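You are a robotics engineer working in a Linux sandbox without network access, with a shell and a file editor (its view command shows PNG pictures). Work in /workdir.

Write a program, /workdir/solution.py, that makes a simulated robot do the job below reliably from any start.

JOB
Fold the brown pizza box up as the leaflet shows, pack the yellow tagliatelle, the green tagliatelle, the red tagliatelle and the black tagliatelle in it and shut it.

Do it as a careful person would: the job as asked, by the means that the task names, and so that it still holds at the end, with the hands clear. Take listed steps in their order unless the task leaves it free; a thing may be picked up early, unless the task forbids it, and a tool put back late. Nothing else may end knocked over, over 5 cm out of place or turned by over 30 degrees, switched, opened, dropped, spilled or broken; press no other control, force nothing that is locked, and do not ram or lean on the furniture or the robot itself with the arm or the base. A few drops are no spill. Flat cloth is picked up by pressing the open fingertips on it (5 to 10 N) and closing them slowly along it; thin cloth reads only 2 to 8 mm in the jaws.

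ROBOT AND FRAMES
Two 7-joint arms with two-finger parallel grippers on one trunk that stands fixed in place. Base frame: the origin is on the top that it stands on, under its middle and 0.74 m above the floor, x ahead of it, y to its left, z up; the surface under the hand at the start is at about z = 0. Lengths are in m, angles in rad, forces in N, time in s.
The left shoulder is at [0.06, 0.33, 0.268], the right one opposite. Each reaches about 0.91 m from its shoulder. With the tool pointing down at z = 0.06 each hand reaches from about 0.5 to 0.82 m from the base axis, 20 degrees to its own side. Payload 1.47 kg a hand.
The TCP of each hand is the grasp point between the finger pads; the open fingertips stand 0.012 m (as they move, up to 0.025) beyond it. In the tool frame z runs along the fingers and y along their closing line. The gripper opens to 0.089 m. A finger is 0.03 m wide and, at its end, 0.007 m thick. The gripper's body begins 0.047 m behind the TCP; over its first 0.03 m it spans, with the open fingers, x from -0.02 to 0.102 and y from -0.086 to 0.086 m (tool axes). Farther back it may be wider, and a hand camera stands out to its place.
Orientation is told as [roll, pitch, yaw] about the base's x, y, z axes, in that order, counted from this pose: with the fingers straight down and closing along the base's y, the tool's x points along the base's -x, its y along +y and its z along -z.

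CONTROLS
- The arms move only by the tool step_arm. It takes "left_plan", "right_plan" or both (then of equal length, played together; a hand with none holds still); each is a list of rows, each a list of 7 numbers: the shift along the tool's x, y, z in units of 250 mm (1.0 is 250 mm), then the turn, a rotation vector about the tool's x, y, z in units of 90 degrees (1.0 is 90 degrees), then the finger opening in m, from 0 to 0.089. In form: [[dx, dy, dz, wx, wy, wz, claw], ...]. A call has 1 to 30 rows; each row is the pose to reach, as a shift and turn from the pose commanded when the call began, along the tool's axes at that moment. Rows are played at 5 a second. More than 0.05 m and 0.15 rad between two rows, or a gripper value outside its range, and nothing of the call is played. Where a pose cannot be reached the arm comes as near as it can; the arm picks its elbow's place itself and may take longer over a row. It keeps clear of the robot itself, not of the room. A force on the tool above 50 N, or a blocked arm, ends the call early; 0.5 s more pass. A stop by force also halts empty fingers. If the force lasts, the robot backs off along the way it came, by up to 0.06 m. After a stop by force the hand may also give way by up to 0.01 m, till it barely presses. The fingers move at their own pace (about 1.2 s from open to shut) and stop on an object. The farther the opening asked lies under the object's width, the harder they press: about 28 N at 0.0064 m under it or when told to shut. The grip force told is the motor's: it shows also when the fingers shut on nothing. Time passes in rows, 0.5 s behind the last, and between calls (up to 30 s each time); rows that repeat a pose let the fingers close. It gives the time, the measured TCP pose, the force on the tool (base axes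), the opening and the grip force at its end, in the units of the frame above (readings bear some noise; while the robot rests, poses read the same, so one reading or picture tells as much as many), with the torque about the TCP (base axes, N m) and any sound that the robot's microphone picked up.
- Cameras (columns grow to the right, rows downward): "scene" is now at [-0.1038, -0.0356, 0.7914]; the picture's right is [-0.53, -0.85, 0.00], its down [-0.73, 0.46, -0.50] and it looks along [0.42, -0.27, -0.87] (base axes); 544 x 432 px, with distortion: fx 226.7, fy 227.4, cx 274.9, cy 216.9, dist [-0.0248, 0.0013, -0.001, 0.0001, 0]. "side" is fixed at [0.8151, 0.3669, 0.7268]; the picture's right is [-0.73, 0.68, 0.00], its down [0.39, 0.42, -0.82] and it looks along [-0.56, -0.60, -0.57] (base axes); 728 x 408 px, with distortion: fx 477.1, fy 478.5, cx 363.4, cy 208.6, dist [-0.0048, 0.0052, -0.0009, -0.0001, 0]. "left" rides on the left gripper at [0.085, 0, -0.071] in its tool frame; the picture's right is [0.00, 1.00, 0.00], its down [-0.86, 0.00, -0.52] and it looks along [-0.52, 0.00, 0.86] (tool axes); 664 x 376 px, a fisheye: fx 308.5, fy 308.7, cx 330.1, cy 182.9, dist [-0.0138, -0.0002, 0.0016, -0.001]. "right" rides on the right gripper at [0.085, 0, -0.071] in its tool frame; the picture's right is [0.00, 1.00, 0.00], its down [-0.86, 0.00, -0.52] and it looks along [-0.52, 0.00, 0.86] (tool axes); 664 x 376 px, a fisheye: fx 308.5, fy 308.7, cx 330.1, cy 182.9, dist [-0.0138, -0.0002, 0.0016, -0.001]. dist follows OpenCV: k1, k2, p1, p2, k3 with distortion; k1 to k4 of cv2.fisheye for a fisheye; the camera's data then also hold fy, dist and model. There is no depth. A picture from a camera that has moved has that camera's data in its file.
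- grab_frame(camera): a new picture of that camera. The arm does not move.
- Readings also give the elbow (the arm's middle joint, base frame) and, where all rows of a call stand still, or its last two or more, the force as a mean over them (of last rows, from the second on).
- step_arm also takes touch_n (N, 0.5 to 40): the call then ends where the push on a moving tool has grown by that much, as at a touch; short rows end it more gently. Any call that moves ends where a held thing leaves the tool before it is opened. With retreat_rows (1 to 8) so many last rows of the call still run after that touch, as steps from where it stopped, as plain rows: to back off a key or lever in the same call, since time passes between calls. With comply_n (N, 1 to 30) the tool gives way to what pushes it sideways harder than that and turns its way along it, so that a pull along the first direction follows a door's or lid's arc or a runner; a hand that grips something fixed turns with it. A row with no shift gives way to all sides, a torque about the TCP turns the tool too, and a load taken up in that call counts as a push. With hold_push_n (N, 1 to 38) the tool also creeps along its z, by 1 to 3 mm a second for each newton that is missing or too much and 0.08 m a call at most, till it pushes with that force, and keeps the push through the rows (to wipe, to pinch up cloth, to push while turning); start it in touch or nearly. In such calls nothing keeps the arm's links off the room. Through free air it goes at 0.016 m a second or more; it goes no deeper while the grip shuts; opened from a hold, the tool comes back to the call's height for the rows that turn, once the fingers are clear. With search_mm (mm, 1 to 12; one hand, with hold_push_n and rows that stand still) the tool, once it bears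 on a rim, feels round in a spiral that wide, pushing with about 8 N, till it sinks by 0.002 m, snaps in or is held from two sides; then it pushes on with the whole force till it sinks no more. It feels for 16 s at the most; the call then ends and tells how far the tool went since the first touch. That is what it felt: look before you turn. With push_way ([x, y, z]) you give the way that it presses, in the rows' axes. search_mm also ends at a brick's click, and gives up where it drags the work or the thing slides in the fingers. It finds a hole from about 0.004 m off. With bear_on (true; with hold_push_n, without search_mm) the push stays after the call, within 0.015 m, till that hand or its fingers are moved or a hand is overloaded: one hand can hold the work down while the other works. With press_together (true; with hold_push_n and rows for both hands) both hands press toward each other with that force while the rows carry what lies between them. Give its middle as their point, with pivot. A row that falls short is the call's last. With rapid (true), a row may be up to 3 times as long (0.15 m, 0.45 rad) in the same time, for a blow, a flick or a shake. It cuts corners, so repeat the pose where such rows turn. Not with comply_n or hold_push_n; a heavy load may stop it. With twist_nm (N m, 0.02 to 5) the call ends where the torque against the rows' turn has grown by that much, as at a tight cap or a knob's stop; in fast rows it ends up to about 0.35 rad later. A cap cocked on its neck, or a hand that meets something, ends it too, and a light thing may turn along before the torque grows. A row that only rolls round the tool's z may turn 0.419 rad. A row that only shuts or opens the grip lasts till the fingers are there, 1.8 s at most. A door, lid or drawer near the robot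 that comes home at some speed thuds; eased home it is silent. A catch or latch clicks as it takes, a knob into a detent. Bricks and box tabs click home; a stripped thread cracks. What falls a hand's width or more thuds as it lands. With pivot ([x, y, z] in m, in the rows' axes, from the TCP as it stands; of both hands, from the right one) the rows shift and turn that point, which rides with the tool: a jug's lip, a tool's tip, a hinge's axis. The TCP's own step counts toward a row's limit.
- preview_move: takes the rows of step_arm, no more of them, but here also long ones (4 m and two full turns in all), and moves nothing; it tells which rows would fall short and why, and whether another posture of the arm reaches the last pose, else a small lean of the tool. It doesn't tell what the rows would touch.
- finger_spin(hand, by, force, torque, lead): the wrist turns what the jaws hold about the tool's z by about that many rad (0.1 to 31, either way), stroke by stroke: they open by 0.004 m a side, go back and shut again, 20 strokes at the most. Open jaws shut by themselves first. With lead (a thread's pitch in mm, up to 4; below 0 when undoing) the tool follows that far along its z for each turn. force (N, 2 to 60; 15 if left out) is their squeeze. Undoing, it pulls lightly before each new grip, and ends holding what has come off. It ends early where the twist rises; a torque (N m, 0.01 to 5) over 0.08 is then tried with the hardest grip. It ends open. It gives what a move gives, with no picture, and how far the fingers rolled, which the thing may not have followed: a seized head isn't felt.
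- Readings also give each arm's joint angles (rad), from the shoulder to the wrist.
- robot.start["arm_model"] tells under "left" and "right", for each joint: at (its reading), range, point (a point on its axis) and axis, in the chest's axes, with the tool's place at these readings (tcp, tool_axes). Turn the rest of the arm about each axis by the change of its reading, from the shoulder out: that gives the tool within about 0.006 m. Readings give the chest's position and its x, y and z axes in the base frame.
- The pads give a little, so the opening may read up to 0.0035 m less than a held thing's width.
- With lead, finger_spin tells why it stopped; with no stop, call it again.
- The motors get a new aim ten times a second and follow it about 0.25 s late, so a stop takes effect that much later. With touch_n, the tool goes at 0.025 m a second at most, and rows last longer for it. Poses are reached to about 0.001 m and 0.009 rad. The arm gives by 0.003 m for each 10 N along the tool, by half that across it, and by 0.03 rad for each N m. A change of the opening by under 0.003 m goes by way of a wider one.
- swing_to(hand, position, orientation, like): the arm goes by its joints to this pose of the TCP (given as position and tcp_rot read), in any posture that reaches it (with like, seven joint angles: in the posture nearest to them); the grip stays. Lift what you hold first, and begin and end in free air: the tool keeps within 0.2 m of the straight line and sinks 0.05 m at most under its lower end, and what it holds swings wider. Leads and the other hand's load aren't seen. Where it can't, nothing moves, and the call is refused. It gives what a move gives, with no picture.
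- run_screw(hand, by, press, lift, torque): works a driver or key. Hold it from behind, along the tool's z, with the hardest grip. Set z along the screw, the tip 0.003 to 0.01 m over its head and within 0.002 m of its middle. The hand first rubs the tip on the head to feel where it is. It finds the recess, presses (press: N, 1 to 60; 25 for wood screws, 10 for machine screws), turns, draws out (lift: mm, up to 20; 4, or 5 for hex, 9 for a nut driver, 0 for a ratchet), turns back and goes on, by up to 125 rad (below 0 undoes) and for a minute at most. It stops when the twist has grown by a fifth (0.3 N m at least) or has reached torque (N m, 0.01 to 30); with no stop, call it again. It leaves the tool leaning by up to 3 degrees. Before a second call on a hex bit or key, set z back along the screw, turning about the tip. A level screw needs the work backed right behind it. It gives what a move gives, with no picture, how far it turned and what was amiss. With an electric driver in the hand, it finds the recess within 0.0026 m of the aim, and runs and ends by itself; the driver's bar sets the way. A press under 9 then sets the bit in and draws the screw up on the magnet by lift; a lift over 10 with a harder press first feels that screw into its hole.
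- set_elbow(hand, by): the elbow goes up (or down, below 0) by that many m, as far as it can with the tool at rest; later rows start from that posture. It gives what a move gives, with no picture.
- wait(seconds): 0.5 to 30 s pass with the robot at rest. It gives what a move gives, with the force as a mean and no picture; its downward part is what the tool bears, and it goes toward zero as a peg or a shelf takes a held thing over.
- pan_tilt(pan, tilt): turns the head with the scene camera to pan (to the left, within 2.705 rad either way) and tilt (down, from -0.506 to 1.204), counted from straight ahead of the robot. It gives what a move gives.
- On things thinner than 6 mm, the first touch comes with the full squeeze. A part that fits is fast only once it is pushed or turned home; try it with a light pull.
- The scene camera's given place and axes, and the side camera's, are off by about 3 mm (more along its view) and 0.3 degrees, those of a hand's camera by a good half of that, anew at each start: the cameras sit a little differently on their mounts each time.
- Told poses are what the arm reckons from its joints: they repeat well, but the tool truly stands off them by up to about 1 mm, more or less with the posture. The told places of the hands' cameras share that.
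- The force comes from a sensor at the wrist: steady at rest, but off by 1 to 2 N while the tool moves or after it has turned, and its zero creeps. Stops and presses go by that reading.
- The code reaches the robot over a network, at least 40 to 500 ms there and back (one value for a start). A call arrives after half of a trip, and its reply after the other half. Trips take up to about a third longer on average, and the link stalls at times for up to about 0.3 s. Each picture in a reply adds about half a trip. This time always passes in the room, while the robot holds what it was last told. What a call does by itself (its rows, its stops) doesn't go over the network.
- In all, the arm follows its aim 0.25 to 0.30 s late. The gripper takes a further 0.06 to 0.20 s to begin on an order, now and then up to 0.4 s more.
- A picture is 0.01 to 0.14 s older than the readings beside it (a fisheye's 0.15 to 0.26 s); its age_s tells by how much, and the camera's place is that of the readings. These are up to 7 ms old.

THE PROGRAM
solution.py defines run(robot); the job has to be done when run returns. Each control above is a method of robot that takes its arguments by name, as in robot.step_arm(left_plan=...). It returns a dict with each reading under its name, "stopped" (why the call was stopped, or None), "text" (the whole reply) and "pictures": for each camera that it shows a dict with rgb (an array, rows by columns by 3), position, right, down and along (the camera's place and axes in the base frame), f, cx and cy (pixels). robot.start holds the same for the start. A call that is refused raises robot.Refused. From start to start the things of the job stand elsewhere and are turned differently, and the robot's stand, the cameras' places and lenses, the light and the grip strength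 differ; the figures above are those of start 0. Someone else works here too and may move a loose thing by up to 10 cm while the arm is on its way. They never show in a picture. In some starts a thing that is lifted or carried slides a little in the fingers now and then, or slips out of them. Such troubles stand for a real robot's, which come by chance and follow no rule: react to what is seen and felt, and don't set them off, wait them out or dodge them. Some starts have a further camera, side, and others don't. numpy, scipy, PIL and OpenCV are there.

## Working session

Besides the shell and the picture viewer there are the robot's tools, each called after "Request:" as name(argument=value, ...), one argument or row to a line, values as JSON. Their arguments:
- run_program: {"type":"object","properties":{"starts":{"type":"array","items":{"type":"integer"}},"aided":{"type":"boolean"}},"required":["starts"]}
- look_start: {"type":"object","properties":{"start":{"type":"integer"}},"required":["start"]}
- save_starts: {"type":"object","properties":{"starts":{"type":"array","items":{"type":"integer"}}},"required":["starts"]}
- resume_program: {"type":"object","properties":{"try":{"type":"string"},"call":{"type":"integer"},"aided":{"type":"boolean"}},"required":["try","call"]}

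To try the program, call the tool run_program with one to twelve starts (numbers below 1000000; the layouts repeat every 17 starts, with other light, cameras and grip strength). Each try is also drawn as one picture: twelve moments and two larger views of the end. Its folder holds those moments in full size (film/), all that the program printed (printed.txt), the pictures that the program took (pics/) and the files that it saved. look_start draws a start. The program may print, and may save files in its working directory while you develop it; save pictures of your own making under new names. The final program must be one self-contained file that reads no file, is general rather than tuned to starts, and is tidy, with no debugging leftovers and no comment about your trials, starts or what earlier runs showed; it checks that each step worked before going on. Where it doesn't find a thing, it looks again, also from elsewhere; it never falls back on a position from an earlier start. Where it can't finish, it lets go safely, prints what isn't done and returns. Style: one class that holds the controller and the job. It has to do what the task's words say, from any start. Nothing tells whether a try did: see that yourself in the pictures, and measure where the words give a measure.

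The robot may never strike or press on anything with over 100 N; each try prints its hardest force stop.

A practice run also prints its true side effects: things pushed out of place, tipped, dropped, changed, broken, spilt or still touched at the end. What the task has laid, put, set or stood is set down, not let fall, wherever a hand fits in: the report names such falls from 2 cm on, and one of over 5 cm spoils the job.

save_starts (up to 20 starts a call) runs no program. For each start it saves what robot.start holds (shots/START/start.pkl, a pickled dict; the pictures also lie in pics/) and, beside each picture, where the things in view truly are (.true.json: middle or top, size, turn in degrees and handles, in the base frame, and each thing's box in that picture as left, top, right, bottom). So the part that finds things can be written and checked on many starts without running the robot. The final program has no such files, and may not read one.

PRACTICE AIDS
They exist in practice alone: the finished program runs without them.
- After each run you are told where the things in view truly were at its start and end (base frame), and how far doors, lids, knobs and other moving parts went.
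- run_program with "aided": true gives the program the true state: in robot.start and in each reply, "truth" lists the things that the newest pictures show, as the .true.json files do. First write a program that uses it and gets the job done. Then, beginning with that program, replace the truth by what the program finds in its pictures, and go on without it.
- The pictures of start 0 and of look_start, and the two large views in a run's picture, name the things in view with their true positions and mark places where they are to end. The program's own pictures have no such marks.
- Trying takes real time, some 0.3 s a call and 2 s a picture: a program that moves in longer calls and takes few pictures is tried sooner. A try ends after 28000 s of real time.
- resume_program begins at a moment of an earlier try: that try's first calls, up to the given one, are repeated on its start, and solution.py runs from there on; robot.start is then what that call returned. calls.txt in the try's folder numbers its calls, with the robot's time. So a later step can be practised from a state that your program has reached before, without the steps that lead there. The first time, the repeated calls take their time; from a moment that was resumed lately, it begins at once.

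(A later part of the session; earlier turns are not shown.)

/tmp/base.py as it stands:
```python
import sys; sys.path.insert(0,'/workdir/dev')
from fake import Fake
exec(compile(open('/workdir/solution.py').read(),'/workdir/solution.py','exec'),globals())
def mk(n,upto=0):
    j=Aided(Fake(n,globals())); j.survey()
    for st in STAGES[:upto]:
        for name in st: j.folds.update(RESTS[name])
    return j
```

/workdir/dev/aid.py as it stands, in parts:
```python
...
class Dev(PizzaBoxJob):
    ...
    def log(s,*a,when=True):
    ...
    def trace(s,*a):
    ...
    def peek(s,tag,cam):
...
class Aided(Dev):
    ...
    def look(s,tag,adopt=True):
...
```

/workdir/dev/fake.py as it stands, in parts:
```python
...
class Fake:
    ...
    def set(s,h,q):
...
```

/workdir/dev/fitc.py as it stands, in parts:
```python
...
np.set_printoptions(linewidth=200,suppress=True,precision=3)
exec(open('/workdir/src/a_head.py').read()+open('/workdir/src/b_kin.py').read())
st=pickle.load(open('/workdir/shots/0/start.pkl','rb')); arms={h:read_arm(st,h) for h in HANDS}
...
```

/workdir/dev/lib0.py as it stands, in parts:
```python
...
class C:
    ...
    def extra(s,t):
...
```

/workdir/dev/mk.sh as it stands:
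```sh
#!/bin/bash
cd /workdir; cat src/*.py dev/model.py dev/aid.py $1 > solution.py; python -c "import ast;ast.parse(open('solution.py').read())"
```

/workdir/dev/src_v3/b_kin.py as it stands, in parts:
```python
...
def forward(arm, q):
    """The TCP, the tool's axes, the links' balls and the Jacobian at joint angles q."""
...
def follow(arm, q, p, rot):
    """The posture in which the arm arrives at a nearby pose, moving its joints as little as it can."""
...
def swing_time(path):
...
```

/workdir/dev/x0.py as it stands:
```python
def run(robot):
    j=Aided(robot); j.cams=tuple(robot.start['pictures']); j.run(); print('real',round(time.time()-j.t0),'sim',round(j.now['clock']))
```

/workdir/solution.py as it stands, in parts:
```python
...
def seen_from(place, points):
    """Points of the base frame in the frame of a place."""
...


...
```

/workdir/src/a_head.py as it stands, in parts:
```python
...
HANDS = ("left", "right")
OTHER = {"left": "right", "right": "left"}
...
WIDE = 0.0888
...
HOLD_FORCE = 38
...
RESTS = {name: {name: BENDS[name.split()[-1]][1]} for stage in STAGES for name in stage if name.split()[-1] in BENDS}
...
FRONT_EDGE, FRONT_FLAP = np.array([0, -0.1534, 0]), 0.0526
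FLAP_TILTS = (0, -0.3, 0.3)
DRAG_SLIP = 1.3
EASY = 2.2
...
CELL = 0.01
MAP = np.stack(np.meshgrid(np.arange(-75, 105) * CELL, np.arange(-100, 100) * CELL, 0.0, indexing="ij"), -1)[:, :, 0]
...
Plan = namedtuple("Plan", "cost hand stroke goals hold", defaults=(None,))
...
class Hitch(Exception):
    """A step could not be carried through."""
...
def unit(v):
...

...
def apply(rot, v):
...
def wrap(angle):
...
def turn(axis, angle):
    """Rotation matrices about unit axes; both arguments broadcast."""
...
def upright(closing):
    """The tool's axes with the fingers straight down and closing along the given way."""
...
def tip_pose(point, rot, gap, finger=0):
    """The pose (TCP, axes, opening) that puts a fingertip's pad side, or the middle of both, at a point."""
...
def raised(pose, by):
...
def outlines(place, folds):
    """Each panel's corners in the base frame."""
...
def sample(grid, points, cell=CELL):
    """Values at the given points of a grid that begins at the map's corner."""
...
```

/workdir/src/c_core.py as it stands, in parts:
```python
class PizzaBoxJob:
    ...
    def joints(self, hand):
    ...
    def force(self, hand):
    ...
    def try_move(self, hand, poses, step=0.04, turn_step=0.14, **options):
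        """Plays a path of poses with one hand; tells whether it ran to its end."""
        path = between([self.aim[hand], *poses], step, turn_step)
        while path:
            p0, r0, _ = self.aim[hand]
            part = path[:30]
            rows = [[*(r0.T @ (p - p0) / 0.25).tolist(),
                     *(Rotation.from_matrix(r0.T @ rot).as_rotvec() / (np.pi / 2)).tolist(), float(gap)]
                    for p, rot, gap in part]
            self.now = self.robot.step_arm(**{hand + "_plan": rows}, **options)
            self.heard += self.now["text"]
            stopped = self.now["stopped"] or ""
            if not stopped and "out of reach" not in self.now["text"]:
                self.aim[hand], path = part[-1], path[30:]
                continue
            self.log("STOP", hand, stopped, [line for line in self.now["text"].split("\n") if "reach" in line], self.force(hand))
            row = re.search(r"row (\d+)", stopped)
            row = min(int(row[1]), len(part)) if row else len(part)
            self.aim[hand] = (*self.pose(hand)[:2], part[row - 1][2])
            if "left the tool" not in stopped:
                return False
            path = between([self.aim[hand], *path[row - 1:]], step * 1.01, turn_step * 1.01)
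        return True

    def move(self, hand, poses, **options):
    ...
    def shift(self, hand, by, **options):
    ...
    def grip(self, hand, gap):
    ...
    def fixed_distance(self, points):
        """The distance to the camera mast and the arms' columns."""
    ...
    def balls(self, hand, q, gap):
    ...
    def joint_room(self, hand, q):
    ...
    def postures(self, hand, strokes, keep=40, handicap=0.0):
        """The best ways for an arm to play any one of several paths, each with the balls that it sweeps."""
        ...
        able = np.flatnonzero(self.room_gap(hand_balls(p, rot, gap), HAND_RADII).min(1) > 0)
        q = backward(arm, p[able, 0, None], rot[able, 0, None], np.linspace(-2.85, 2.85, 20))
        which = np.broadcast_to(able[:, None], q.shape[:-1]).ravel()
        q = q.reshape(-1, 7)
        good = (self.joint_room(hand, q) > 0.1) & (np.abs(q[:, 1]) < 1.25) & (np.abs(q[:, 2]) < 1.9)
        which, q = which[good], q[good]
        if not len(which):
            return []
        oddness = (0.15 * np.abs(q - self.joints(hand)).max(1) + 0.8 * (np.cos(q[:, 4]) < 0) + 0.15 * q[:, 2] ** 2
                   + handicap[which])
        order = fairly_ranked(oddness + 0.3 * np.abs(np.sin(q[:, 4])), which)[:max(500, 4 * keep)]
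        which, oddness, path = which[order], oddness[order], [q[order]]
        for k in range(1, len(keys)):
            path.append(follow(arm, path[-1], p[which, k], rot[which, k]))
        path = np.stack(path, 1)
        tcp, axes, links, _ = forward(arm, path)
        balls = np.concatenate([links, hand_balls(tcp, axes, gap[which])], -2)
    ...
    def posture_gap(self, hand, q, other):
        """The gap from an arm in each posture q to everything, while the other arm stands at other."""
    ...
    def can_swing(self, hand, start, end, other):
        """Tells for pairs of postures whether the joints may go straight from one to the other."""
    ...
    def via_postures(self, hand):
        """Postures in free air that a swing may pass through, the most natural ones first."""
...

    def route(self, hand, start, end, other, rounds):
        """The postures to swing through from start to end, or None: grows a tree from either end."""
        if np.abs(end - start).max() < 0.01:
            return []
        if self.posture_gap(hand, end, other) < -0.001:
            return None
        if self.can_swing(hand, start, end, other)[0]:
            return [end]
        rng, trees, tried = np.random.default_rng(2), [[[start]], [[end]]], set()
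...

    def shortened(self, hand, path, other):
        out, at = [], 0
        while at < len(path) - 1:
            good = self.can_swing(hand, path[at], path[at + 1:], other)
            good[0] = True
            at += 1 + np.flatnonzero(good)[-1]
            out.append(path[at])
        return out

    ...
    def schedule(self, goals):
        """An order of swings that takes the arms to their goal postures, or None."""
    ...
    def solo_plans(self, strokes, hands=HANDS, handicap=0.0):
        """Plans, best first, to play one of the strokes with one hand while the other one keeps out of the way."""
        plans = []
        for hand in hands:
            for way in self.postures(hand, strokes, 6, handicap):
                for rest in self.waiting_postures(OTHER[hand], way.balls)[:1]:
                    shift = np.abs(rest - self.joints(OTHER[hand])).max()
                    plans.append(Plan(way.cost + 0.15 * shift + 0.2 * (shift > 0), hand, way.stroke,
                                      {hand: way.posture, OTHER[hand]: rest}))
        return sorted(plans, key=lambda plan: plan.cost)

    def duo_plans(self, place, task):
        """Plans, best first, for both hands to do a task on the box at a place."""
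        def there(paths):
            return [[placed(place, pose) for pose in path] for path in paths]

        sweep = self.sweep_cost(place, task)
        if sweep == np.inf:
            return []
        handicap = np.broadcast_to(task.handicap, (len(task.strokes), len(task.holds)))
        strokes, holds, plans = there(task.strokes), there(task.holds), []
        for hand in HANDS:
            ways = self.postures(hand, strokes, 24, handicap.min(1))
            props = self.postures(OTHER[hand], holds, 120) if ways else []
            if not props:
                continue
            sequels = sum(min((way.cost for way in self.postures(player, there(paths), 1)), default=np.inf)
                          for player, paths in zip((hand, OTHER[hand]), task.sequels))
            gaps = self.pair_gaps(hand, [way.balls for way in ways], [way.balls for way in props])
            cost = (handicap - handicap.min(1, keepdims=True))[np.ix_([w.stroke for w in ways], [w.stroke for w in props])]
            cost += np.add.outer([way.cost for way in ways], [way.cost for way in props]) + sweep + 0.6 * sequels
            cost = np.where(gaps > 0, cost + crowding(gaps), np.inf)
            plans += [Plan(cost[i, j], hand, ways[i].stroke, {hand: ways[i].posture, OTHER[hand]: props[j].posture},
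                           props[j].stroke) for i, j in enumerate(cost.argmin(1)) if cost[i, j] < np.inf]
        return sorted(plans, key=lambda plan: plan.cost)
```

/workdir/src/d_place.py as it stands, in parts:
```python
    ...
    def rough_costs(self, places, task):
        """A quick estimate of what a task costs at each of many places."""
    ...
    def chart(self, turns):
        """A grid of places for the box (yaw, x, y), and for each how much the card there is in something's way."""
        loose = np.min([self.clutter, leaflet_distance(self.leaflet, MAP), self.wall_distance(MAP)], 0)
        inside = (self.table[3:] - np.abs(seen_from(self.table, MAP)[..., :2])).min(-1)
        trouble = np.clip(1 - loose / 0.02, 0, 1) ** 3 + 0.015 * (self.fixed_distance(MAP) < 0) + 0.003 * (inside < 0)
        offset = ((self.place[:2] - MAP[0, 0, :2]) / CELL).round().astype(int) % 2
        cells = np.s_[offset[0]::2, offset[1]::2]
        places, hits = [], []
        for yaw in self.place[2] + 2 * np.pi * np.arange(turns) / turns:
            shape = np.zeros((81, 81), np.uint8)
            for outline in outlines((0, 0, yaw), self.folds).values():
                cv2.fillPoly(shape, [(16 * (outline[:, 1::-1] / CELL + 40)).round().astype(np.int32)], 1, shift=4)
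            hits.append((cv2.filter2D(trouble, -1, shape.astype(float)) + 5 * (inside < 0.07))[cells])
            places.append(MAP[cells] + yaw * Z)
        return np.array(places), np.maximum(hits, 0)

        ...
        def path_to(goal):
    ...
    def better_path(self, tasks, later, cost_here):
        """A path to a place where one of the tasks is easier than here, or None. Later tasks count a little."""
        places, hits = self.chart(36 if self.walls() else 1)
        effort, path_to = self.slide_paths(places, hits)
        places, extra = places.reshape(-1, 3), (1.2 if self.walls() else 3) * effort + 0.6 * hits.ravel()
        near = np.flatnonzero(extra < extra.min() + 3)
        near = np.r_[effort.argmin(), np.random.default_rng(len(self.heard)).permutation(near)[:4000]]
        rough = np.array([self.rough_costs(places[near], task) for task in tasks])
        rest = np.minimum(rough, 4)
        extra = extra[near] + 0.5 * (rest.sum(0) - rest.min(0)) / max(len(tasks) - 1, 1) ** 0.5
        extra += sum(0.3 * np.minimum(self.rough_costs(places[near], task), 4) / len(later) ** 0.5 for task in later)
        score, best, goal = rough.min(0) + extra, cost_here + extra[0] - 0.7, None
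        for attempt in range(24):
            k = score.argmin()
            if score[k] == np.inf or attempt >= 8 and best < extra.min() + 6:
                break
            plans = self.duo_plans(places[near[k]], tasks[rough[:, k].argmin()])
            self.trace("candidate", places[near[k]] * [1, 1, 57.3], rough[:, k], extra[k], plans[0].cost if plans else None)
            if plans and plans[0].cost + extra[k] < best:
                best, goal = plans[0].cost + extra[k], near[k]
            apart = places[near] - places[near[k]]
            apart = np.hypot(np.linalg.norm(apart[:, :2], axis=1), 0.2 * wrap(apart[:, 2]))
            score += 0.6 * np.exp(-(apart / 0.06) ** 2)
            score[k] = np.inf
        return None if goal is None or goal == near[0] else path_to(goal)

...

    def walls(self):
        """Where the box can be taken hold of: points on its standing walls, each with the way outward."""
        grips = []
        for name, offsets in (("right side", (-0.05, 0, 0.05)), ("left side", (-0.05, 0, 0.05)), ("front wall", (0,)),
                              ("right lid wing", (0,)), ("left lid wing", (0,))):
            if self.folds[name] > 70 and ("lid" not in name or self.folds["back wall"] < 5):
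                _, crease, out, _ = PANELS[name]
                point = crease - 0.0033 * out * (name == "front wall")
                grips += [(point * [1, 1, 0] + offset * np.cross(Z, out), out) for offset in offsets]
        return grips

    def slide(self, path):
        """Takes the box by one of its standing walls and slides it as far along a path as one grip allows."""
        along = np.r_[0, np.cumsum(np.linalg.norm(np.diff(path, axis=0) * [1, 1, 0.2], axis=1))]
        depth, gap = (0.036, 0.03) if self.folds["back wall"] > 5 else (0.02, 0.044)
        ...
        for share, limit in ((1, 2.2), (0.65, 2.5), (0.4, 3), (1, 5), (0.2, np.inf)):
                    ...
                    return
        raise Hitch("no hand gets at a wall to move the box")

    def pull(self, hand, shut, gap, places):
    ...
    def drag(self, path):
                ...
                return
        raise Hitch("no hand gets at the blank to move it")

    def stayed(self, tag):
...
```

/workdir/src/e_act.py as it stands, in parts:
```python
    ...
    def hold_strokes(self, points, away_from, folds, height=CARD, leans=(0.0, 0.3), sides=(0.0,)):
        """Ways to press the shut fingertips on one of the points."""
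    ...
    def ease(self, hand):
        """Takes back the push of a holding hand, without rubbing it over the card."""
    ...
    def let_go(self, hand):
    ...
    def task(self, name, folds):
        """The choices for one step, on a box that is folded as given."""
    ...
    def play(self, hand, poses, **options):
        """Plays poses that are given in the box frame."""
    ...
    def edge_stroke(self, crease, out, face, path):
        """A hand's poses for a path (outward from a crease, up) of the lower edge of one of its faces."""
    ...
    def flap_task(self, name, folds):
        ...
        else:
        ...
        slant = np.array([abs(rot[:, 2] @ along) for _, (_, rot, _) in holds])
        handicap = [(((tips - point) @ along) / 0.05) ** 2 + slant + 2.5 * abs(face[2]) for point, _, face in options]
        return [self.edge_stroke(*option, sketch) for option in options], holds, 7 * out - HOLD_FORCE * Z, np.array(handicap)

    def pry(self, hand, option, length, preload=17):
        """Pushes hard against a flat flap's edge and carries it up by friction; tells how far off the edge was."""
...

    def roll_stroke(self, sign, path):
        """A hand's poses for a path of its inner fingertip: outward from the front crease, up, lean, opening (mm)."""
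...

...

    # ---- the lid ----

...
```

```bash
cd /workdir; python - <<'EOF'
s=open('src/e_act.py').read()
a=s.index('    def roll_stroke('); b=s.index('    # ---- the lid ----')
new='''    def roll_stroke(self, sign, tilt, path):
        """A hand's poses for a path of its inner fingertip: outward from the front crease, up, lean, opening (mm)."""
        poses = []
        for u, z, lean, gap in path:
            rot = turn(X, np.radians(lean)) @ upright(sign * Y) @ turn(Y, tilt)
            corner = 0.015 * np.sign(tilt) * rot[:, 0] * [0, 1, 1]
            poses.append(tip_pose(corner + [0, -0.0965 - u / 1000, z / 1000], rot, gap / 1000, sign))
        return poses

    def straddle(self, front, top, inner, low):
        """Where the fingertips stand that hold the front's three creases at these angles (see roll_stroke)."""
        ways = [np.array([np.cos(t), np.sin(t)]) for t in np.radians(np.cumsum([front, top, inner]))]
        normals = [np.array([way[1], -way[0]]) for way in ways]
        outer = [0, 1.5] + low * ways[0] + 1.5 * normals[0]
        tip = [0, 1.5] + 53.6 * ways[0] + 6.6 * ways[1] + 35 * ways[2] + 1.5 * normals[2]
        lean = max(np.arctan2(tip[1] - outer[1], outer[0] - tip[0]), 0)
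        gap = (outer - tip) @ normals[0] / (normals[0] @ [np.cos(lean), -np.sin(lean)])
        return (*tip, np.degrees(lean), gap)

    def roll_paths(self, sign, tilt):
        """The poses that curl the front over, straddle it, tuck the inner wall in and lean the palm on the wall's top."""
        curl = [(122, 25, 0, 0), (118, 4, 0, 0), (106, 16, 0, 0), (98, 42, 0, 0), (80, 63, 0, 0), (54, 79, 0, 0),
                (26, 83, 0, 0), (4, 78, 0, 0), (-12, 70, 0, 0)]
        catch = [(-14, 69, 4, 28), (-16, 68, 12, 52), (-19, 66, 26, 54), self.straddle(80, 13, 82, 44)]
        tuck = [self.straddle(*state) for state in [
            (90, 12, 78, 44), (90, 15, 90, 38), (90, 35, 90, 26), (90, 55, 90, 20), (90, 75, 90, 20)]]
        tuck += [(-8, 22, 0, 9), (-3.3, 22, 0, 0)]
        rot = upright(sign * Y)
        lean = [tip_pose([0, -0.0932, z] + rot[:, 0] * x, rot @ turn(Y, max(tilt, np.radians(angle))), 0.012)
                for x, z, angle in [(0.01, 0.028, 20), (0.03, 0.03, 45), (0.03, 0.022, 45)]]
        return [self.roll_stroke(sign, tilt, path) for path in (curl, catch, tuck)] + [lean]

    def roll_task(self, name, folds):
        strokes = []
        for sign, tilt in ROLL_GRIPS:
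            curl, catch, tuck, lean = self.roll_paths(sign, tilt)
            start = self.edge_stroke(FRONT_EDGE, -Y, ("pad", -sign, 0), [(FRONT_FLAP + 0.008, z) for z in (0.09, 0)])
            strokes.append([*start, curl[5], catch[2], tuck[-1], lean[0], lean[-1], raised(lean[-1], 0.08)])
        holds = self.hold_strokes([(x, 0.072) for x in (-0.02, 0, 0.02)], FRONT_EDGE, folds, sides=(0, -0.3, 0.3))
        handicap = np.add.outer([2 * abs(tilt) for _, tilt in ROLL_GRIPS], [abs(touch[1][0, 2]) for _, touch in holds])
        return strokes, holds, -7 * Y - HOLD_FORCE * Z, handicap

    def roll_front(self, name, hand, which, _):
        sign, tilt = ROLL_GRIPS[which]
        option, (curl, catch, tuck, lean) = (FRONT_EDGE, -Y, ("pad", -sign, 0)), self.roll_paths(sign, tilt)
        self.pry(hand, option, FRONT_FLAP)
        around = [(FRONT_FLAP + 0.008) * np.array([np.cos(t), np.sin(t)]) for t in np.radians([55, 40])]
        self.play(hand, self.edge_stroke(*option, around + [(FRONT_FLAP + 0.02, 0.04)]))
        self.play(hand, self.roll_stroke(sign, tilt, [(70, 65, 0, 89), (100, 65, 0, 0), (122, 65, 0, 0)]))
        for path in (curl, catch, tuck + tuck[-1:] * 2):
            self.play(hand, path, step=0.015, turn_step=0.1)
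            self.peek("roll", hand)
        self.ease(OTHER[hand])
        self.play(hand, lean, step=0.008, turn_step=0.1)
        self.heard = ""
        self.grip(hand, 0.0)
        self.grip(hand, 0.007)
        self.log("pinch", self.now[hand + "_opening"], self.force(hand))
        for _ in range(10):
            if "click" in self.heard or self.force(hand)[2] > 40:
                break
            self.shift(hand, -0.003 * Z)
        self.peek("click" if "click" in self.heard else "NO CLICK", hand)
        self.shift(hand, 0.01 * Z, step=0.005)
        self.grip(hand, 0.03)
        self.shift(hand, 0.085 * Z)
        self.let_go(OTHER[hand])
        if "click" not in self.heard:
            raise Hitch("the front wall's tabs did not click home")

'''
open('src/e_act.py','w').write(s[:a]+new+s[b:])
s=open('src/a_head.py').read()
s=s.replace('FLAP_TILTS =','ROLL_GRIPS = list(itertools.product((1, -1), (0, 0.35, -0.35)))\nFLAP_TILTS =')
open('src/a_head.py','w').write(s)
EOF
dev/mk.sh dev/x0.py; cat > /tmp/a.py <<'EOF'
exec(open('/tmp/base.py').read())
n=int(sys.argv[1]); j=mk(n,2); t=j.task('inner wall',j.folds)
places,hits=j.chart(36); places=places.reshape(-1,3); ok=np.flatnonzero(hits.ravel()<2.5); ok=np.random.default_rng(0).permutation(ok)[:6000]
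r=j.rough_costs(places[ok],t); print(n,len(ok),(r<4).sum())
sel=np.flatnonzero(r<4)[:260]; res=[]
for k in sel:
    pl=places[ok[k]]; p=j.duo_plans(pl,t)
    if p: res.append((p[0].cost,r[k],hits.ravel()[ok[k]],*pl[:2],np.degrees(wrap(pl[2])),p[0].hand=='left',p[0].stroke))
res=np.array(sorted(res)); print(len(sel),len(res)); print(res[:16].round(2))
EOF
(OMP_NUM_THREADS=1 python /tmp/a.py 0 > /tmp/o0 &  OMP_NUM_THREADS=1 python /tmp/a.py 3 > /tmp/o3; wait); cat /tmp/o0 /tmp/o3
```

```text
0 3056 1028
260 169
[[  1.34   1.51   0.53   0.38   0.23  99.24   1.     0.  ]
 [  1.34   1.5    0.74   0.36   0.23  99.24   1.     0.  ]
 [  1.42   2.3    1.82   0.4    0.27  79.24   1.     0.  ]
 [  1.44   2.48   1.12   0.44   0.27  79.24   1.     0.  ]
 [  1.55   0.71   1.74   0.4    0.25  79.24   1.     0.  ]
 [  1.58   0.83   0.21   0.4    0.27 119.24   1.     3.  ]
 [  1.59   0.75   0.38   0.36   0.21 109.24   1.     0.  ]
 [  1.59   0.84   0.     0.38   0.27 119.24   1.     3.  ]
 [  1.6    0.93   1.06   0.44   0.25  79.24   1.     0.  ]
 [  1.6    1.47   0.43   0.46   0.23  99.24   1.     0.  ]
 [  1.65   0.74   1.94   0.3    0.23  89.24   1.     0.  ]
 [  1.67   0.48   0.71   0.38   0.25 -70.76   0.     0.  ]
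 [  1.7    1.03   0.31   0.44   0.27 109.24   1.     3.  ]
 [  1.74   0.69   2.21   0.36   0.25  79.24   1.     0.  ]
 [  1.77   0.46   1.85   0.3    0.23 -60.76   0.     0.  ]
 [  1.78   0.47   0.7    0.38   0.23 -70.76   0.     0.  ]]
3 4355 1110
260 131
[[  1.5    0.49   0.68  -0.24  -0.01 -14.39   0.     3.  ]
 [  1.5    0.76   0.43  -0.24   0.05 -24.39   0.     3.  ]
 [  1.52   0.49   0.59  -0.24   0.01 -14.39   0.     3.  ]
 [  1.53   0.48   0.73  -0.3    0.05 -34.39   0.     3.  ]
 [  1.54   0.5    0.51  -0.24   0.03 -14.39   0.     3.  ]
 [  1.56   0.51   2.    -0.24   0.05 -14.39   0.     3.  ]
 [  1.56   0.5    0.6   -0.24   0.01 -24.39   0.     3.  ]
 [  1.59   0.81   0.6   -0.26   0.03 -24.39   0.     3.  ]
 [  1.61   0.51   0.74  -0.3    0.05 -54.39   0.     0.  ]
 [  1.62   0.65   0.56  -0.22   0.01 -24.39   0.     3.  ]
 [  1.63   0.57   2.02  -0.28   0.07 -24.39   0.     3.  ]
 [  1.63   0.57   2.29  -0.3    0.05 -24.39   0.     3.  ]
 [  1.71   0.89   0.34  -0.24   0.09 -24.39   0.     3.  ]
 [  1.71   0.48   0.72  -0.28   0.07 -44.39   0.     0.  ]
 [  1.72   0.48   0.71  -0.28   0.05 -44.39   0.     0.  ]
 [  1.74   0.48   0.86  -0.26   0.07 -44.39   0.     0.  ]]
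```

```bash
cd /workdir; cat > dev/dry.sh <<'EOF'
#!/bin/bash
# dry runs of the given layouts, summarised
mkdir -p /tmp/dry; cd /tmp/dry
echo "$@" | tr ' ' '\n' | OMP_NUM_THREADS=1 xargs -P 2 -I{} sh -c 'python /workdir/dev/fake.py {} v > {}.txt 2>&1'
for n in "$@"; do echo "$n: drags $(grep -c ' drag ' $n.txt) slides $(grep -c ' slide ' $n.txt) noroute $(grep -c 'NO ROUTE' $n.txt) hitch $(grep -c HITCH $n.txt) | $(grep STEP $n.txt | sed -E 's/.*STEP [a-z ]+ ([0-9.]+) .*/\1/' | tr '\n' ' ')| $(tail -2 $n.txt | tr '\n' ' ' | sed 's/The box is folded, packed and shut./OK/' | cut -c1-150)"; done
EOF
chmod +x dev/dry.sh; time dev/dry.sh 0 3 4 5 6 10 11 13 14 15
```

```text
0: drags 0 slides 0 noroute 28 hitch 7 | | Not finished: could not fold the right side and the left side. real 160 sim 1 
3: drags 3 slides 1 noroute 24 hitch 6 | 3.02 | Not finished: could not fold the right side. real 114 sim 90 
4: drags 0 slides 0 noroute 0 hitch 7 | | Not finished: could not fold the right side and the left side. real 48 sim 0 
5: drags 1 slides 0 noroute 28 hitch 7 | | Not finished: could not fold the right side and the left side. real 104 sim 8 
6: drags 0 slides 7 noroute 0 hitch 0 | 2.13 1.91 1.42 2.08 1.27 2.3 2.3 1.16 1.2 2.1 1.39 1.83 | OK real 64 sim 519 
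10: drags 0 slides 4 noroute 0 hitch 0 | 1.68 1.77 0.66 1.79 1.34 1.12 2.43 0.4 1.88 2.49 1.19 1.45 | OK real 56 sim 462 
11: drags 1 slides 4 noroute 0 hitch 0 | 2.56 4.4 1.78 1.0 1.08 1.3 3.48 0.47 2.19 2.97 1.16 1.34 | OK real 65 sim 474 
13: drags 2 slides 4 noroute 0 hitch 0 | 2.26 1.07 0.48 0.71 1.22 0.79 1.7 1.23 1.49 1.82 0.93 1.79 | OK real 50 sim 475 
14: drags 0 slides 7 noroute 0 hitch 0 | 1.22 2.62 1.39 1.7 1.27 2.62 2.72 0.82 1.93 2.2 0.88 1.6 | OK real 60 sim 500 
15: drags 0 slides 3 noroute 0 hitch 0 | 1.69 2.07 0.6 0.94 0.97 0.89 1.68 0.67 0.88 1.99 1.09 1.64 | OK real 39 sim 446 
real	6m30.619s
user	11m23.901s
sys	1m6.575s
```

```bash
cd /workdir; head -30 /tmp/dry/4.txt | cut -c1-130; echo; grep -v candidate /tmp/dry/3.txt | head -24 | cut -c1-130; cat > /tmp/a.py <<'EOF'
exec(open('/tmp/base.py').read())
for n in (0,5):
    j=mk(n)
    for h in HANDS:
        q=j.joints(h); b=j.balls(h,q,WIDE); r=j.arms[h]['radius']
        g=sample(j.room,b,0.02)-r
        print(n,h,q,'gap',j.posture_gap(h,q[None],j.joints(OTHER[h])),g[4:].argmin()+4,g[4:].min(),'vias',len(j.via_postures(h)),j.can_swing(h,q,j.via_postures(h),j.joints(OTHER[h])).sum())
    t=j.task('right side',j.folds)
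    for p in j.duo_plans(j.place,t)[:3]:
        print(p.cost,p.hand,p.goals)
        for h in HANDS: print('  ',h,j.posture_gap(h,p.goals[h][None],p.goals[OTHER[h]]),j.posture_gap(h,p.goals[h][None],j.joints(OTHER[h])),j.can_swing(h,p.goals[h],j.via_postures(h),j.joints(OTHER[h])).sum(), forward(j.arms[h],p.goals[h])[0])
EOF
OMP_NUM_THREADS=1 python /tmp/a.py
```

```text
0    here right side 2.89
0    candidate [-0.18  -0.08  43.315] [  inf 0.453] 4.961637511071849 1.8936028055869543
0    candidate [-0.14  -0.12  43.315] [  inf 0.902] 4.7604630218873005 2.9696119469056623
0    candidate [-0.16  -0.1   43.315] [  inf 1.347] 4.641354021247269 2.642408295899861
0    candidate [-0.08  -0.16  43.315] [  inf 0.888] 5.922933980049294 2.550006969707128
0    candidate [ 0.1   -0.16  43.315] [1.378   inf] 5.93928337896444 2.77786050243103
0    candidate [-0.02  -0.1   43.315] [  inf 1.294] 6.082829972621336 3.2246356582028026
0    candidate [-0.1    0.    43.315] [  inf 1.254] 6.406829972621532 2.1781170590820675
0    candidate [-0.1   -0.12  43.315] [  inf 1.342] 5.3085563490060625 2.796782248061522
0 HITCH no hand gets at the blank to move it
0    here right side 2.89
0    candidate [-0.18  -0.08  43.315] [  inf 0.453] 4.961637511071849 1.8936028055869543
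0    candidate [-0.14  -0.12  43.315] [  inf 0.902] 4.7604630218873005 2.9696119469056623
0    candidate [-0.16  -0.1   43.315] [  inf 1.347] 4.641354021247269 2.642408295899861
0    candidate [-0.08  -0.16  43.315] [  inf 0.888] 5.922933980049294 2.550006969707128
0    candidate [ 0.1   -0.16  43.315] [1.378   inf] 5.93928337896444 2.77786050243103
0    candidate [-0.02  -0.1   43.315] [  inf 1.294] 6.082829972621336 3.2246356582028026
0    candidate [-0.1    0.    43.315] [  inf 1.254] 6.406829972621532 2.1781170590820675
0    candidate [-0.1   -0.12  43.315] [  inf 1.342] 5.3085563490060625 2.796782248061522
0 HITCH no hand gets at the blank to move it
0    here right side 2.89
0    candidate [-0.18  -0.08  43.315] [  inf 0.453] 4.961637511071849 1.8936028055869543
0    candidate [-0.14  -0.12  43.315] [  inf 0.902] 4.7604630218873005 2.9696119469056623
0    candidate [-0.16  -0.1   43.315] [  inf 1.347] 4.641354021247269 2.642408295899861
0    candidate [-0.08  -0.16  43.315] [  inf 0.888] 5.922933980049294 2.550006969707128
0    candidate [ 0.1   -0.16  43.315] [1.378   inf] 5.93928337896444 2.77786050243103
0    candidate [-0.02  -0.1   43.315] [  inf 1.294] 6.082829972621336 3.2246356582028026
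0    candidate [-0.1    0.    43.315] [  inf 1.254] 6.406829972621532 2.1781170590820675
0    candidate [-0.1   -0.12  43.315] [  inf 1.342] 5.3085563490060625 2.796782248061522
0 HITCH no hand gets at the blank to move it

0    here right side 3.57
2 drag 0.53 left [ 0.12  -0.15  55.613]
7    here right side 3.39
12 drag 1.42 left [ 0.06  -0.11  55.613]
18    here right side inf
23 drag 2.99 left [-0.069 -0.098 55.613]
31    here left side 3.02
48 STEP left side 3.02 right 47 [ 0.046 -0.067  0.03 ]
51    floor -0.0012 [ 0  0 25]
56 pry floor -1.2 shift -24.0 give -0.0 force 0
72    here right side inf
76 slide 1.5 right 1 [ -0.29    0.04  -54.396] 5
89    here right side 1.72
89 NO ROUTE
89 NO ROUTE
89 NO ROUTE
89 NO ROUTE
89 HITCH the arms found no way to the box
90    here right side 1.72
90 NO ROUTE
90 NO ROUTE
90 NO ROUTE
90 NO ROUTE
90 HITCH the arms found no way to the box
0 left [ 0.815  0.138  0.087  1.602 -0.012  1.401 -2.238] gap [0.072] 4 0.07164112852658164 vias 120 77
0 right [-1.388 -0.267 -0.141  1.991 -0.037  1.415  1.627] gap [0.071] 4 0.07127041510245447 vias 120 50
3.088911507936121 left {'left': array([ 1.082,  0.196,  0.076,  2.182,  0.031,  0.781, -0.45 ]), 'right': array([ 2.552, -0.054, -0.229,  2.619,  2.528, -0.786,  0.45 ])}
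   left [0.054] [0.054] 49 [ 0.245 -0.105  0.104]
   right [0.036] [0.036] 0 [ 0.02  -0.097  0.114]
3.1030805334194533 left {'left': array([ 1.279,  0.328, -0.09 ,  1.994,  0.089,  0.837, -0.45 ]), 'right': array([ 2.272, -0.115, -0.059,  2.629,  2.813, -0.842,  1.95 ])}
   left [0.054] [0.054] 47 [ 0.245 -0.155  0.104]
   right [0.018] [0.018] 0 [ 0.02  -0.152  0.115]
3.1977336214134633 left {'left': array([ 1.202,  0.261, -0.027,  2.09 ,  0.06 ,  0.807, -0.45 ]), 'right': array([ 2.272, -0.115, -0.059,  2.629,  2.813, -0.842,  1.95 ])}
   left [0.054] [0.054] 48 [ 0.245 -0.13   0.104]
   right [0.018] [0.018] 0 [ 0.02  -0.152  0.115]
5 left [ 0.757  0.058  0.093  1.693 -0.005  1.393 -2.293] gap [0.071] 4 0.07128947132652594 vias 120 77
5 right [-1.515 -0.251 -0.031  2.203 -0.007  1.19   1.6  ] gap [0.071] 4 0.07140285826354895 vias 120 54
4.609646065896941 right {'right': array([-0.738,  0.964,  1.766,  2.452, -0.942,  1.516,  0.15 ]), 'left': array([ 1.146,  0.445,  0.643,  1.875, -0.51 ,  1.317, -1.65 ])}
   left [0.022] [0.022] 3 [ 0.052 -0.133  0.114]
   right [0.046] [-0.011] 1 [ 0.277 -0.109  0.108]
4.810497421305901 left {'left': array([ 1.088,  0.45 ,  0.092,  1.811, -0.005,  0.9  , -0.45 ]), 'right': array([ 0.748, -0.564,  1.04 ,  2.702, -2.885, -0.78 ,  1.95 ])}
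   left [0.046] [0.046] 50 [ 0.273 -0.188  0.104]
   right [0.014] [0.014] 0 [ 0.05  -0.157  0.115]
4.831086132255071 left {'left': array([ 0.998,  0.386,  0.165,  1.913, -0.034,  0.866, -0.45 ]), 'right': array([ 0.748, -0.564,  1.04 ,  2.702, -2.885, -0.78 ,  1.95 ])}
   left [0.046] [0.046] 51 [ 0.274 -0.163  0.104]
   right [0.014] [0.014] 0 [ 0.05  -0.157  0.115]
```

```bash
cd /workdir; python - <<'EOF'
s=open('src/c_core.py').read()
a=s.index('    def route('); b=s.index('    def shortened(')
new='''    def escapes(self, hand, q):
        """Postures into which an arm comes from q by taking its tool up and away from its own column."""
        arm = self.arms[hand]
        p, rot = forward(arm, q)[:2]
        radial = (p - arm["point"][0]) * [1, 1, 0]
        up, out, swivel = np.array(list(itertools.product((0.08, 0.2), (0, 0.12), (-0.9, -0.4, 0, 0.4, 0.9)))).T
        q = np.tile(q, (len(up), 1))
        for share in (0.5, 1):
            spin = turn(Z, share * swivel)
            q = follow(arm, q, p - radial + apply(spin, radial + share * out[:, None] * unit(radial)) + share * up[:, None] * Z,
                       spin @ rot)
        return q

    def route(self, hand, start, end, other, rounds):
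        """The postures to swing through from start to end, or None: grows a tree from either end."""
        if np.abs(end - start).max() < 0.01:
            return []
        if self.posture_gap(hand, end, other) < -0.001:
            return None
        if self.can_swing(hand, start, end, other)[0]:
            return [end]
        rng, trees, tried = np.random.default_rng(2), [[[start]], [[end]]], set()
        for attempt in range(rounds + 1):
            for tree in trees:
                tips = np.array([branch[-1] for branch in tree])
                if attempt == 0:
                    q = self.escapes(hand, tips[0])
                else:
                    roots = rng.integers(len(tips), size=80 * (attempt > 1))
                    q = np.vstack([self.via_postures(hand)[attempt % 2::2], tips[roots] + rng.normal(0, 0.35, (len(roots), 7))])
                q = q[(self.joint_room(hand, q) > 0.1) & (self.posture_gap(hand, q, other) > 0.015)]
                apart = np.abs(q[:, None] - tips).max(2)
                q, apart = q[apart.min(1) > 0], apart[apart.min(1) > 0]
                if len(q):
                    good = self.can_swing(hand, tips[apart.argmin(1)], q, other)
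                    tree += [tree[k] + [node] for k, node in zip(apart.argmin(1)[good], q[good])]
            tips = [np.array([branch[-1] for branch in tree]) for tree in trees]
            effort = [np.array([swing_time(branch) for branch in tree]) for tree in trees]
            apart = np.abs(tips[0][:, None] - tips[1]).max(2)
            total = effort[0][:, None] + effort[1] + 2 * apart + (apart > 0)
            pairs = [pair for pair in zip(*np.unravel_index(np.argsort(total, None), total.shape)) if pair not in tried][:100]
            tried.update(pairs)
            if pairs:
                a, b = np.transpose(pairs)
                for k in np.flatnonzero(self.can_swing(hand, tips[0][a], tips[1][b], other))[:1]:
                    return self.shortened(hand, trees[0][a[k]] + trees[1][b[k]][::-1], other)
        return None

'''
s=s[:a]+new+s[b:]
open('src/c_core.py','w').write(s)
EOF
dev/mk.sh dev/x0.py; cat > /tmp/a.py <<'EOF'
exec(open('/tmp/base.py').read())
for n in (0,5):
    j=mk(n)
    t=j.task('right side',j.folds)
    for p in j.duo_plans(j.place,t)[:2]:
        t0=time.time(); r=j.schedule(p.goals); print(n,round(p.cost,2),p.hand,None if r is None else [h[0] for h,q in r],round(time.time()-t0,1))
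        if r is None:
            for h in HANDS:
                e=j.escapes(h,p.goals[h]); o=j.joints(OTHER[h])
                print('  ',h,j.posture_gap(h,e,o).round(2),j.joint_room(h,e).round(1),j.can_swing(h,p.goals[h],e,o)*1)
EOF
OMP_NUM_THREADS=1 python /tmp/a.py
```

```text
0 3.09 left None 4.1
   left [-0.04  0.01  0.07 -0.03  0.05 -0.07 -0.08  0.05 -0.03  0.06 -0.04 -0.01  0.07  0.03  0.07 -0.07 -0.09  0.07  0.02  0.07] [0.9 0.9 0.9 0.9 0.9 1.4 1.4 1.4 1.4 1.4 1.1 1.1 1.1 1.1 1.1 1.3 1.3 1.3 1.3 1.3] [0 0 1 0 0 0 0 1 0 0 0 0 1 1 0 0 1 1 0 0]
   right [ 0.02 -0.02  0.03  0.04  0.05  0.02 -0.01 -0.06  0.05  0.07  0.04 -0.01  0.01  0.05  0.07 -0.05  0.02 -0.07  0.03  0.07] [0.4 0.4 0.4 0.3 0.1 0.3 0.3 0.4 0.4 0.2 0.2 0.2 0.3 0.3 0.1 0.3 0.3 0.3 0.3 0.2] [0 0 1 1 1 0 0 0 0 0 0 0 0 0 1 0 0 0 0 0]
0 3.1 left None 4.5
   left [-0.03 -0.02  0.07 -0.05  0.02 -0.05 -0.09  0.06 -0.04  0.07 -0.03 -0.04  0.07  0.02  0.04 -0.04 -0.08  0.07  0.03  0.07] [1.  1.  1.1 1.1 1.1 1.1 1.3 1.3 1.3 1.3 1.3 1.3 1.3 1.3 1.3 0.9 0.9 0.9 0.9 0.9] [0 0 1 0 0 0 0 1 0 0 0 0 1 0 0 0 0 1 0 0]
   right [ 0.   -0.    0.01  0.03  0.03  0.02 -0.01 -0.04  0.07  0.07  0.03 -0.   -0.    0.06  0.06 -0.05  0.01 -0.05  0.06  0.07] [0.3 0.3 0.2 0.2 0.1 0.1 0.2 0.2 0.2 0.2 0.1 0.2 0.2 0.1 0.1 0.2 0.2 0.2 0.2 0.2] [0 0 0 1 1 0 0 0 1 1 0 0 0 1 1 0 0 0 1 1]
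5 4.61 right ['l', 'l', 'r', 'r', 'r'] 0.3
5 4.81 left None 3.7
   left [-0.05 -0.06  0.07 -0.04  0.   -0.06 -0.08  0.06 -0.04  0.07 -0.06 -0.07  0.07  0.02  0.03 -0.01 -0.07  0.07  0.07  0.07] [1.2 1.2 1.2 1.2 1.2 1.  0.9 0.9 0.9 1.  1.4 1.5 1.5 1.5 1.5 0.1 0.9 0.8 0.9 0.1] [0 0 1 0 0 0 0 1 0 0 0 0 1 0 0 0 0 1 0 0]
   right [ 0.01  0.   -0.   -0.   -0.   -0.04  0.05 -0.06  0.    0.07  0.04  0.04  0.01  0.03  0.02 -0.05  0.04 -0.04 -0.02  0.07] [-0.1  0.   0.1  0.2  0.2 -0.4 -0.1 -0.   0.1  0.2 -0.2 -0.1 -0.   0.   0.1 -0.3 -0.2 -0.1  0.   0.1] [0 0 0 0 0 0 0 0 0 0 0 0 0 0 0 0 0 0 0 0]
```

```bash
cd /workdir; python - <<'EOF'
s=open('src/c_core.py').read()
old=s[s.index('            plans += [Plan(cost[i, j]'):]
new='''            pairs = {*enumerate(cost.argmin(1)), *zip(cost.argmin(0), itertools.count())}
            plans += [Plan(cost[i, j], hand, ways[i].stroke, {hand: ways[i].posture, OTHER[hand]: props[j].posture},
                           props[j].stroke) for i, j in pairs if cost[i, j] < np.inf]
        return self.varied(plans)

    def varied(self, plans, count=5):
        """The best few plans that differ in the arms' postures."""
        chosen = []
        for plan in sorted(plans, key=lambda plan: plan.cost):
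            if len(chosen) < count and all(max(np.abs(plan.goals[hand] - other.goals[hand]).max() for hand in HANDS) > 0.7
                                           for other in chosen):
                chosen.append(plan)
        return chosen

    def routable(self, plans, limit=np.inf):
        """The plans from the first one on that costs less than the limit and whose postures the arms can get to."""
        for k, plan in enumerate(plans[:3]):
            if plan.cost < limit and self.schedule(plan.goals) is not None:
                return plans[k:]
        return []
'''
s=s.replace(old,new)
s=s.replace("        return sorted(plans, key=lambda plan: plan.cost)\n\n    def duo_plans","        return self.varied(plans)\n\n    def duo_plans")
s=s.replace("0.8 * (np.cos(q[:, 4]) < 0)","1.2 * (np.cos(q[:, 4]) < 0)")
open('src/c_core.py','w').write(s)

s=open('src/d_place.py').read()
s=s.replace('''        trouble = np.clip(1 - loose / 0.02, 0, 1) ** 3 + 0.015 * (self.fixed_distance(MAP) < 0) + 0.003 * (inside < 0)
''','''        fixed = self.fixed_distance(MAP + 0.02 * Z)
        for_flat = np.clip(1 - loose / 0.02, 0, 1) ** 3 + 0.015 * (fixed < 0) + 0.003 * (inside < 0)
        for_standing = np.clip(-fixed / 0.015, 0, 1)
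''')
s=s.replace('''            shape = np.zeros((81, 81), np.uint8)
            for outline in outlines((0, 0, yaw), self.folds).values():
                cv2.fillPoly(shape, [(16 * (outline[:, 1::-1] / CELL + 40)).round().astype(np.int32)], 1, shift=4)
            hits.append((cv2.filter2D(trouble, -1, shape.astype(float)) + 5 * (inside < 0.07))[cells])
''','''            whole, standing = np.zeros((2, 81, 81))
            for outline in outlines((0, 0, yaw), self.folds).values():
                for shape in (whole, standing)[:1 + (outline[:, 2].max() > 0.015)]:
                    cv2.fillPoly(shape, [(16 * (outline[:, 1::-1] / CELL + 40)).round().astype(np.int32)], 1, shift=4)
            hit = cv2.filter2D(for_flat, -1, whole) + cv2.filter2D(for_standing, -1, standing) + 5 * (inside < 0.07)
            hits.append(hit[cells])
''')
s=s.replace("(1.2 if self.walls() else 3) * effort + 0.6 * hits.ravel()","(1.2 if self.walls() else 4) * effort + 0.5 * hits.ravel()")
a=s.index('        score, best, goal = rough.min(0)'); b=s.index('    def walls(')
s=s[:a]+'''        score, found = rough.min(0) + extra, []
        for attempt in range(30):
            k = score.argmin()
            if score[k] == np.inf or attempt >= 8 and len(found) >= 4:
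                break
            plans = self.duo_plans(places[near[k]], tasks[rough[:, k].argmin()]) if k else []
            self.trace("candidate", places[near[k]] * [1, 1, 57.3], rough[:, k], extra[k], plans[0].cost if plans else None)
            if plans:
                found.append((plans[0].cost + extra[k], near[k], plans))
            apart = places[near] - places[near[k]]
            apart = np.hypot(np.linalg.norm(apart[:, :2], axis=1), 0.2 * wrap(apart[:, 2]))
            score += 0.6 * np.exp(-(apart / 0.06) ** 2)
            score[k] = np.inf
        here, goal = self.place, None
        for cost, node, plans in sorted(found, key=lambda entry: entry[0])[:4]:
            self.place = places[node]
            if cost < cost_here + extra[0] - 0.7 and self.routable(plans, plans[0].cost + 0.5):
                goal = node
                break
        self.place = here
        return None if goal is None else path_to(goal)

    def make_room(self, names, later):
        """Moves the box till one of the named steps can be done well; gives that step, its task and its plans."""
        for attempt in range(8):
            tasks = [self.task(name, self.folds) for name in names]
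            cost, choice = np.inf, None
            for k in np.argsort([self.rough_costs(self.place[None], task)[0] for task in tasks])[:2]:
                plans = self.routable(self.duo_plans(self.place, tasks[k]), cost)
                if plans:
                    cost, choice = plans[0].cost, (names[k], tasks[k], plans)
            self.trace("here", choice and choice[0], round(cost, 2))
            if cost < EASY + 0.6 * len(tasks[0].sequels) + 0.4 * attempt + 0.8 * (not self.walls()):
                break
            folds = {**self.folds, **{key: angle for name in names for key, angle in RESTS[name].items()}}
            path = self.better_path(tasks, [self.task(name, folds) for name in later], cost)
            if path is None or not (self.slide if self.walls() else self.drag)(path):
                break
            self.look("moved")
            choice = None
        if choice is None:
            raise Hitch("there is no room to work on the box")
        return choice

'''+s[b:]
s=s.replace('''                    return
        raise Hitch("no hand gets at a wall to move the box")''','''                    return True
        return False''')
s=s.replace('''                return
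        raise Hitch("no hand gets at the blank to move it")''','''                return True
        return False''')
open('src/d_place.py','w').write(s)
s=open('src/e_act.py').read()
s=s.replace("(((tips - point) @ along) / 0.05) ** 2","(((tips - point) @ along) / 0.06) ** 2")
open('src/e_act.py','w').write(s)
EOF
dev/mk.sh dev/x0.py; time dev/dry.sh 0 3 4 5
```

```text
Still running in the background as job /tmp/bash_jobs.1000/73c36e041f4f (pid 6074).
```

```bash
cd /tmp/bash_jobs.1000/73c36e041f4f; cat stdout rc 2>/dev/null; ps aux | grep fake.py | grep -v grep | awk '{print $10,$11,$12,$13}'; cd /tmp/dry; for n in 0 3 4 5; do echo "== $n"; grep -v "candidate\|pry\|floor\|pinch\|grasp" $n.txt | cut -c1-110 | head -24; done
```

```text
0: drags 1 slides 7 noroute 0 hitch 0 | 1.68 2.09 0.53 0.57 1.44 1.03 2.02 0.7 1.88 2.39 1.1 1.4 | OK real 96 sim 495 
3: drags 3 slides 7 noroute 77 hitch 7 | 2.87 1.72 0.83 1.04 1.12 1.28 1.7 1.29 0.82 1.06 1.25 | Not finished: could not pack the yellow tagliatelle. real 777 sim 477 
4: drags 0 slides 0 noroute 0 hitch 7 | | Not finished: could not fold the right side and the left side. real 231 sim 0 
5: drags 1 slides 8 noroute 0 hitch 0 | 4.45 2.23 2.0 1.29 1.99 2.11 2.9 2.18 1.63 3.26 1.41 1.45 | OK real 111 sim 553 
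0
== 0
0    here None inf
2 drag 0.44 left [ 0.1   -0.13  -0.757]
8    here right side 1.68
17 STEP right side 1.68 left 18 [-0.116 -0.024  0.029]
41    here None inf
45 slide 0.94 left 0.65 [  0.28    0.19  -50.761] 14
57    here left side 4.83
58 slide 1.12 left 1 [  0.38    0.21  -90.763] 4
65    here left side 2.09
74 STEP left side 2.09 left 32 [ 0.047 -0.037  0.03 ]
98    here left back ear 0.53
102 STEP left back ear 0.53 left 4 [ 0.005 -0.067  0.031]
110    here right front ear 0.57
114 STEP right front ear 0.57 right 4 [-0.005  0.067  0.031]
122    here left front ear 4.66
126 slide 0.47 left 1 [  0.42    0.25  -70.762] 2
132    here right back ear 1.44
138 STEP right back ear 1.44 left 0 [-0.005 -0.067  0.028]
148    here left front ear 3.67
154 slide 1.56 right 1 [  0.24   0.15 -40.76] 9
163    here left front ear 1.03
169 STEP left front ear 1.03 right 2 [0.005 0.067 0.031]
179    here None inf
185 slide 0.62 right 1 [  0.26    0.19  -60.761] 4
== 3
0    here None inf
2 drag 0.53 left [ 0.12  -0.15  55.613]
7    here None inf
12 drag 1.42 left [ 0.06  -0.11  55.613]
19    here None inf
24 drag 2.99 left [-0.069 -0.098 55.613]
31    here left side 2.87
43 STEP left side 2.87 right 47 [ 0.046 -0.067  0.03 ]
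67    here None inf
71 slide 1.5 right 1 [ -0.29    0.04  -54.396] 5
84    here None inf
84 HITCH there is no room to work on the box
85    here right side 1.72
102 STEP right side 1.72 right 9 [-0.055 -0.063  0.03 ]
126    here left back ear 0.83
129 STEP left back ear 0.83 left 7 [ 0.    -0.06   0.027]
137    here left front ear 1.04
141 STEP left front ear 1.04 right 6 [0.005 0.067 0.031]
151    here right front ear 1.12
156 STEP right front ear 1.12 right 7 [-0.055  0.     0.027]
164    here None inf
164 NO ROUTE
164 NO ROUTE
164 NO ROUTE
== 4
0    here None inf
0 HITCH there is no room to work on the box
0    here None inf
0 HITCH there is no room to work on the box
0    here None inf
0 HITCH there is no room to work on the box
0    here None inf
0 HITCH there is no room to work on the box
0    here None inf
0 HITCH there is no room to work on the box
0    here None inf
0 HITCH there is no room to work on the box
0    here None inf
0 HITCH there is no room to work on the box
Not finished: could not fold the right side and the left side.
real 231 sim 0
== 5
0    here right side 4.53
2 drag 0.48 left [ 0.17 -0.03 -3.04]
9    here right side 4.45
21 STEP right side 4.45 right 12 [-0.113 -0.069  0.031]
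45    here None inf
51 slide 0.59 right 1 [  0.21    0.13  -33.042] 6
59    here left side 2.23
70 STEP left side 2.23 right 57 [0.025 0.007 0.031]
94    here right front ear 2.0
104 STEP right front ear 2.0 right 4 [0.052 0.068 0.031]
112    here left front ear 3.95
117 slide 0.83 left 1 [ 0.19 -0.01  6.96] 5
125    here left front ear 1.29
131 STEP left front ear 1.29 left 7 [0.061 0.066 0.031]
139    here right back ear 2.25
145 slide 0.71 left 1 [0.21 0.05 6.96] 4
152    here right back ear 1.99
160 STEP right back ear 1.99 right 6 [-0.055 -0.06   0.027]
170    here left back ear 2.11
188 STEP left back ear 2.11 right 5 [ 0.062 -0.004  0.031]
197    here inner wall 3.76
201 slide 0.44 left 1 [ 0.21  0.01 -3.04] 1
206    here inner wall 2.9
213 STEP inner wall 2.9 left 1 [-0.007  0.079  0.031]
```

```bash
cd /workdir; cp solution.py /tmp/sol_bg.py; sed 's#/workdir/solution.py#/tmp/sol_bg.py#g' /tmp/base.py > /tmp/base_bg.py; cat > /tmp/b.py <<'EOF'
exec(open('/tmp/base_bg.py').read())
n=int(sys.argv[1])
for name,upto,extra in [('right side',0,{}),('left side',0,{}),('left side',0,{'right side':87}),('right side',0,{'left side':87}),('right front ear',1,{}),('left front ear',1,{}),('right back ear',1,{}),('left back ear',1,{}),('inner wall',2,{}),('right lid wing',3,{}),('left lid wing',3,{}),('lid flap',3,{}),('back wall',4,{}),('lid',5,{})]:
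    j=mk(n,upto); j.folds.update(extra); t=j.task(name,j.folds)
    places,hits=j.chart(36); places=places.reshape(-1,3); hits=hits.ravel()
    ok=np.flatnonzero((hits<4)&(seen_from(j.table,places*[1,1,0])[:,1]<0.12)); ok=np.random.default_rng(0).permutation(ok)[:8000]
    r=j.rough_costs(places[ok],t); sel=np.flatnonzero(r<5)[:140]; res=[]
    for k in sel:
        pl=places[ok[k]]; p=j.duo_plans(pl,t)
        if p: res.append((p[0].cost+0.5*hits[ok[k]],p[0].cost,hits[ok[k]],*pl[:2],np.degrees(wrap(pl[2]))))
    print(name,extra,len(ok),(r<5).sum(),len(res),' '.join('[%.1f h%.1f (%.2f %.2f %.0f)]'%tuple(x[1:]) for x in sorted(res)[:7]),flush=True)
EOF
(OMP_NUM_THREADS=1 nohup python /tmp/b.py 3 > /tmp/o3 2>&1 &); (OMP_NUM_THREADS=1 nohup python /tmp/b.py 4 > /tmp/o4 2>&1 &)
```

```text
(no output)
```

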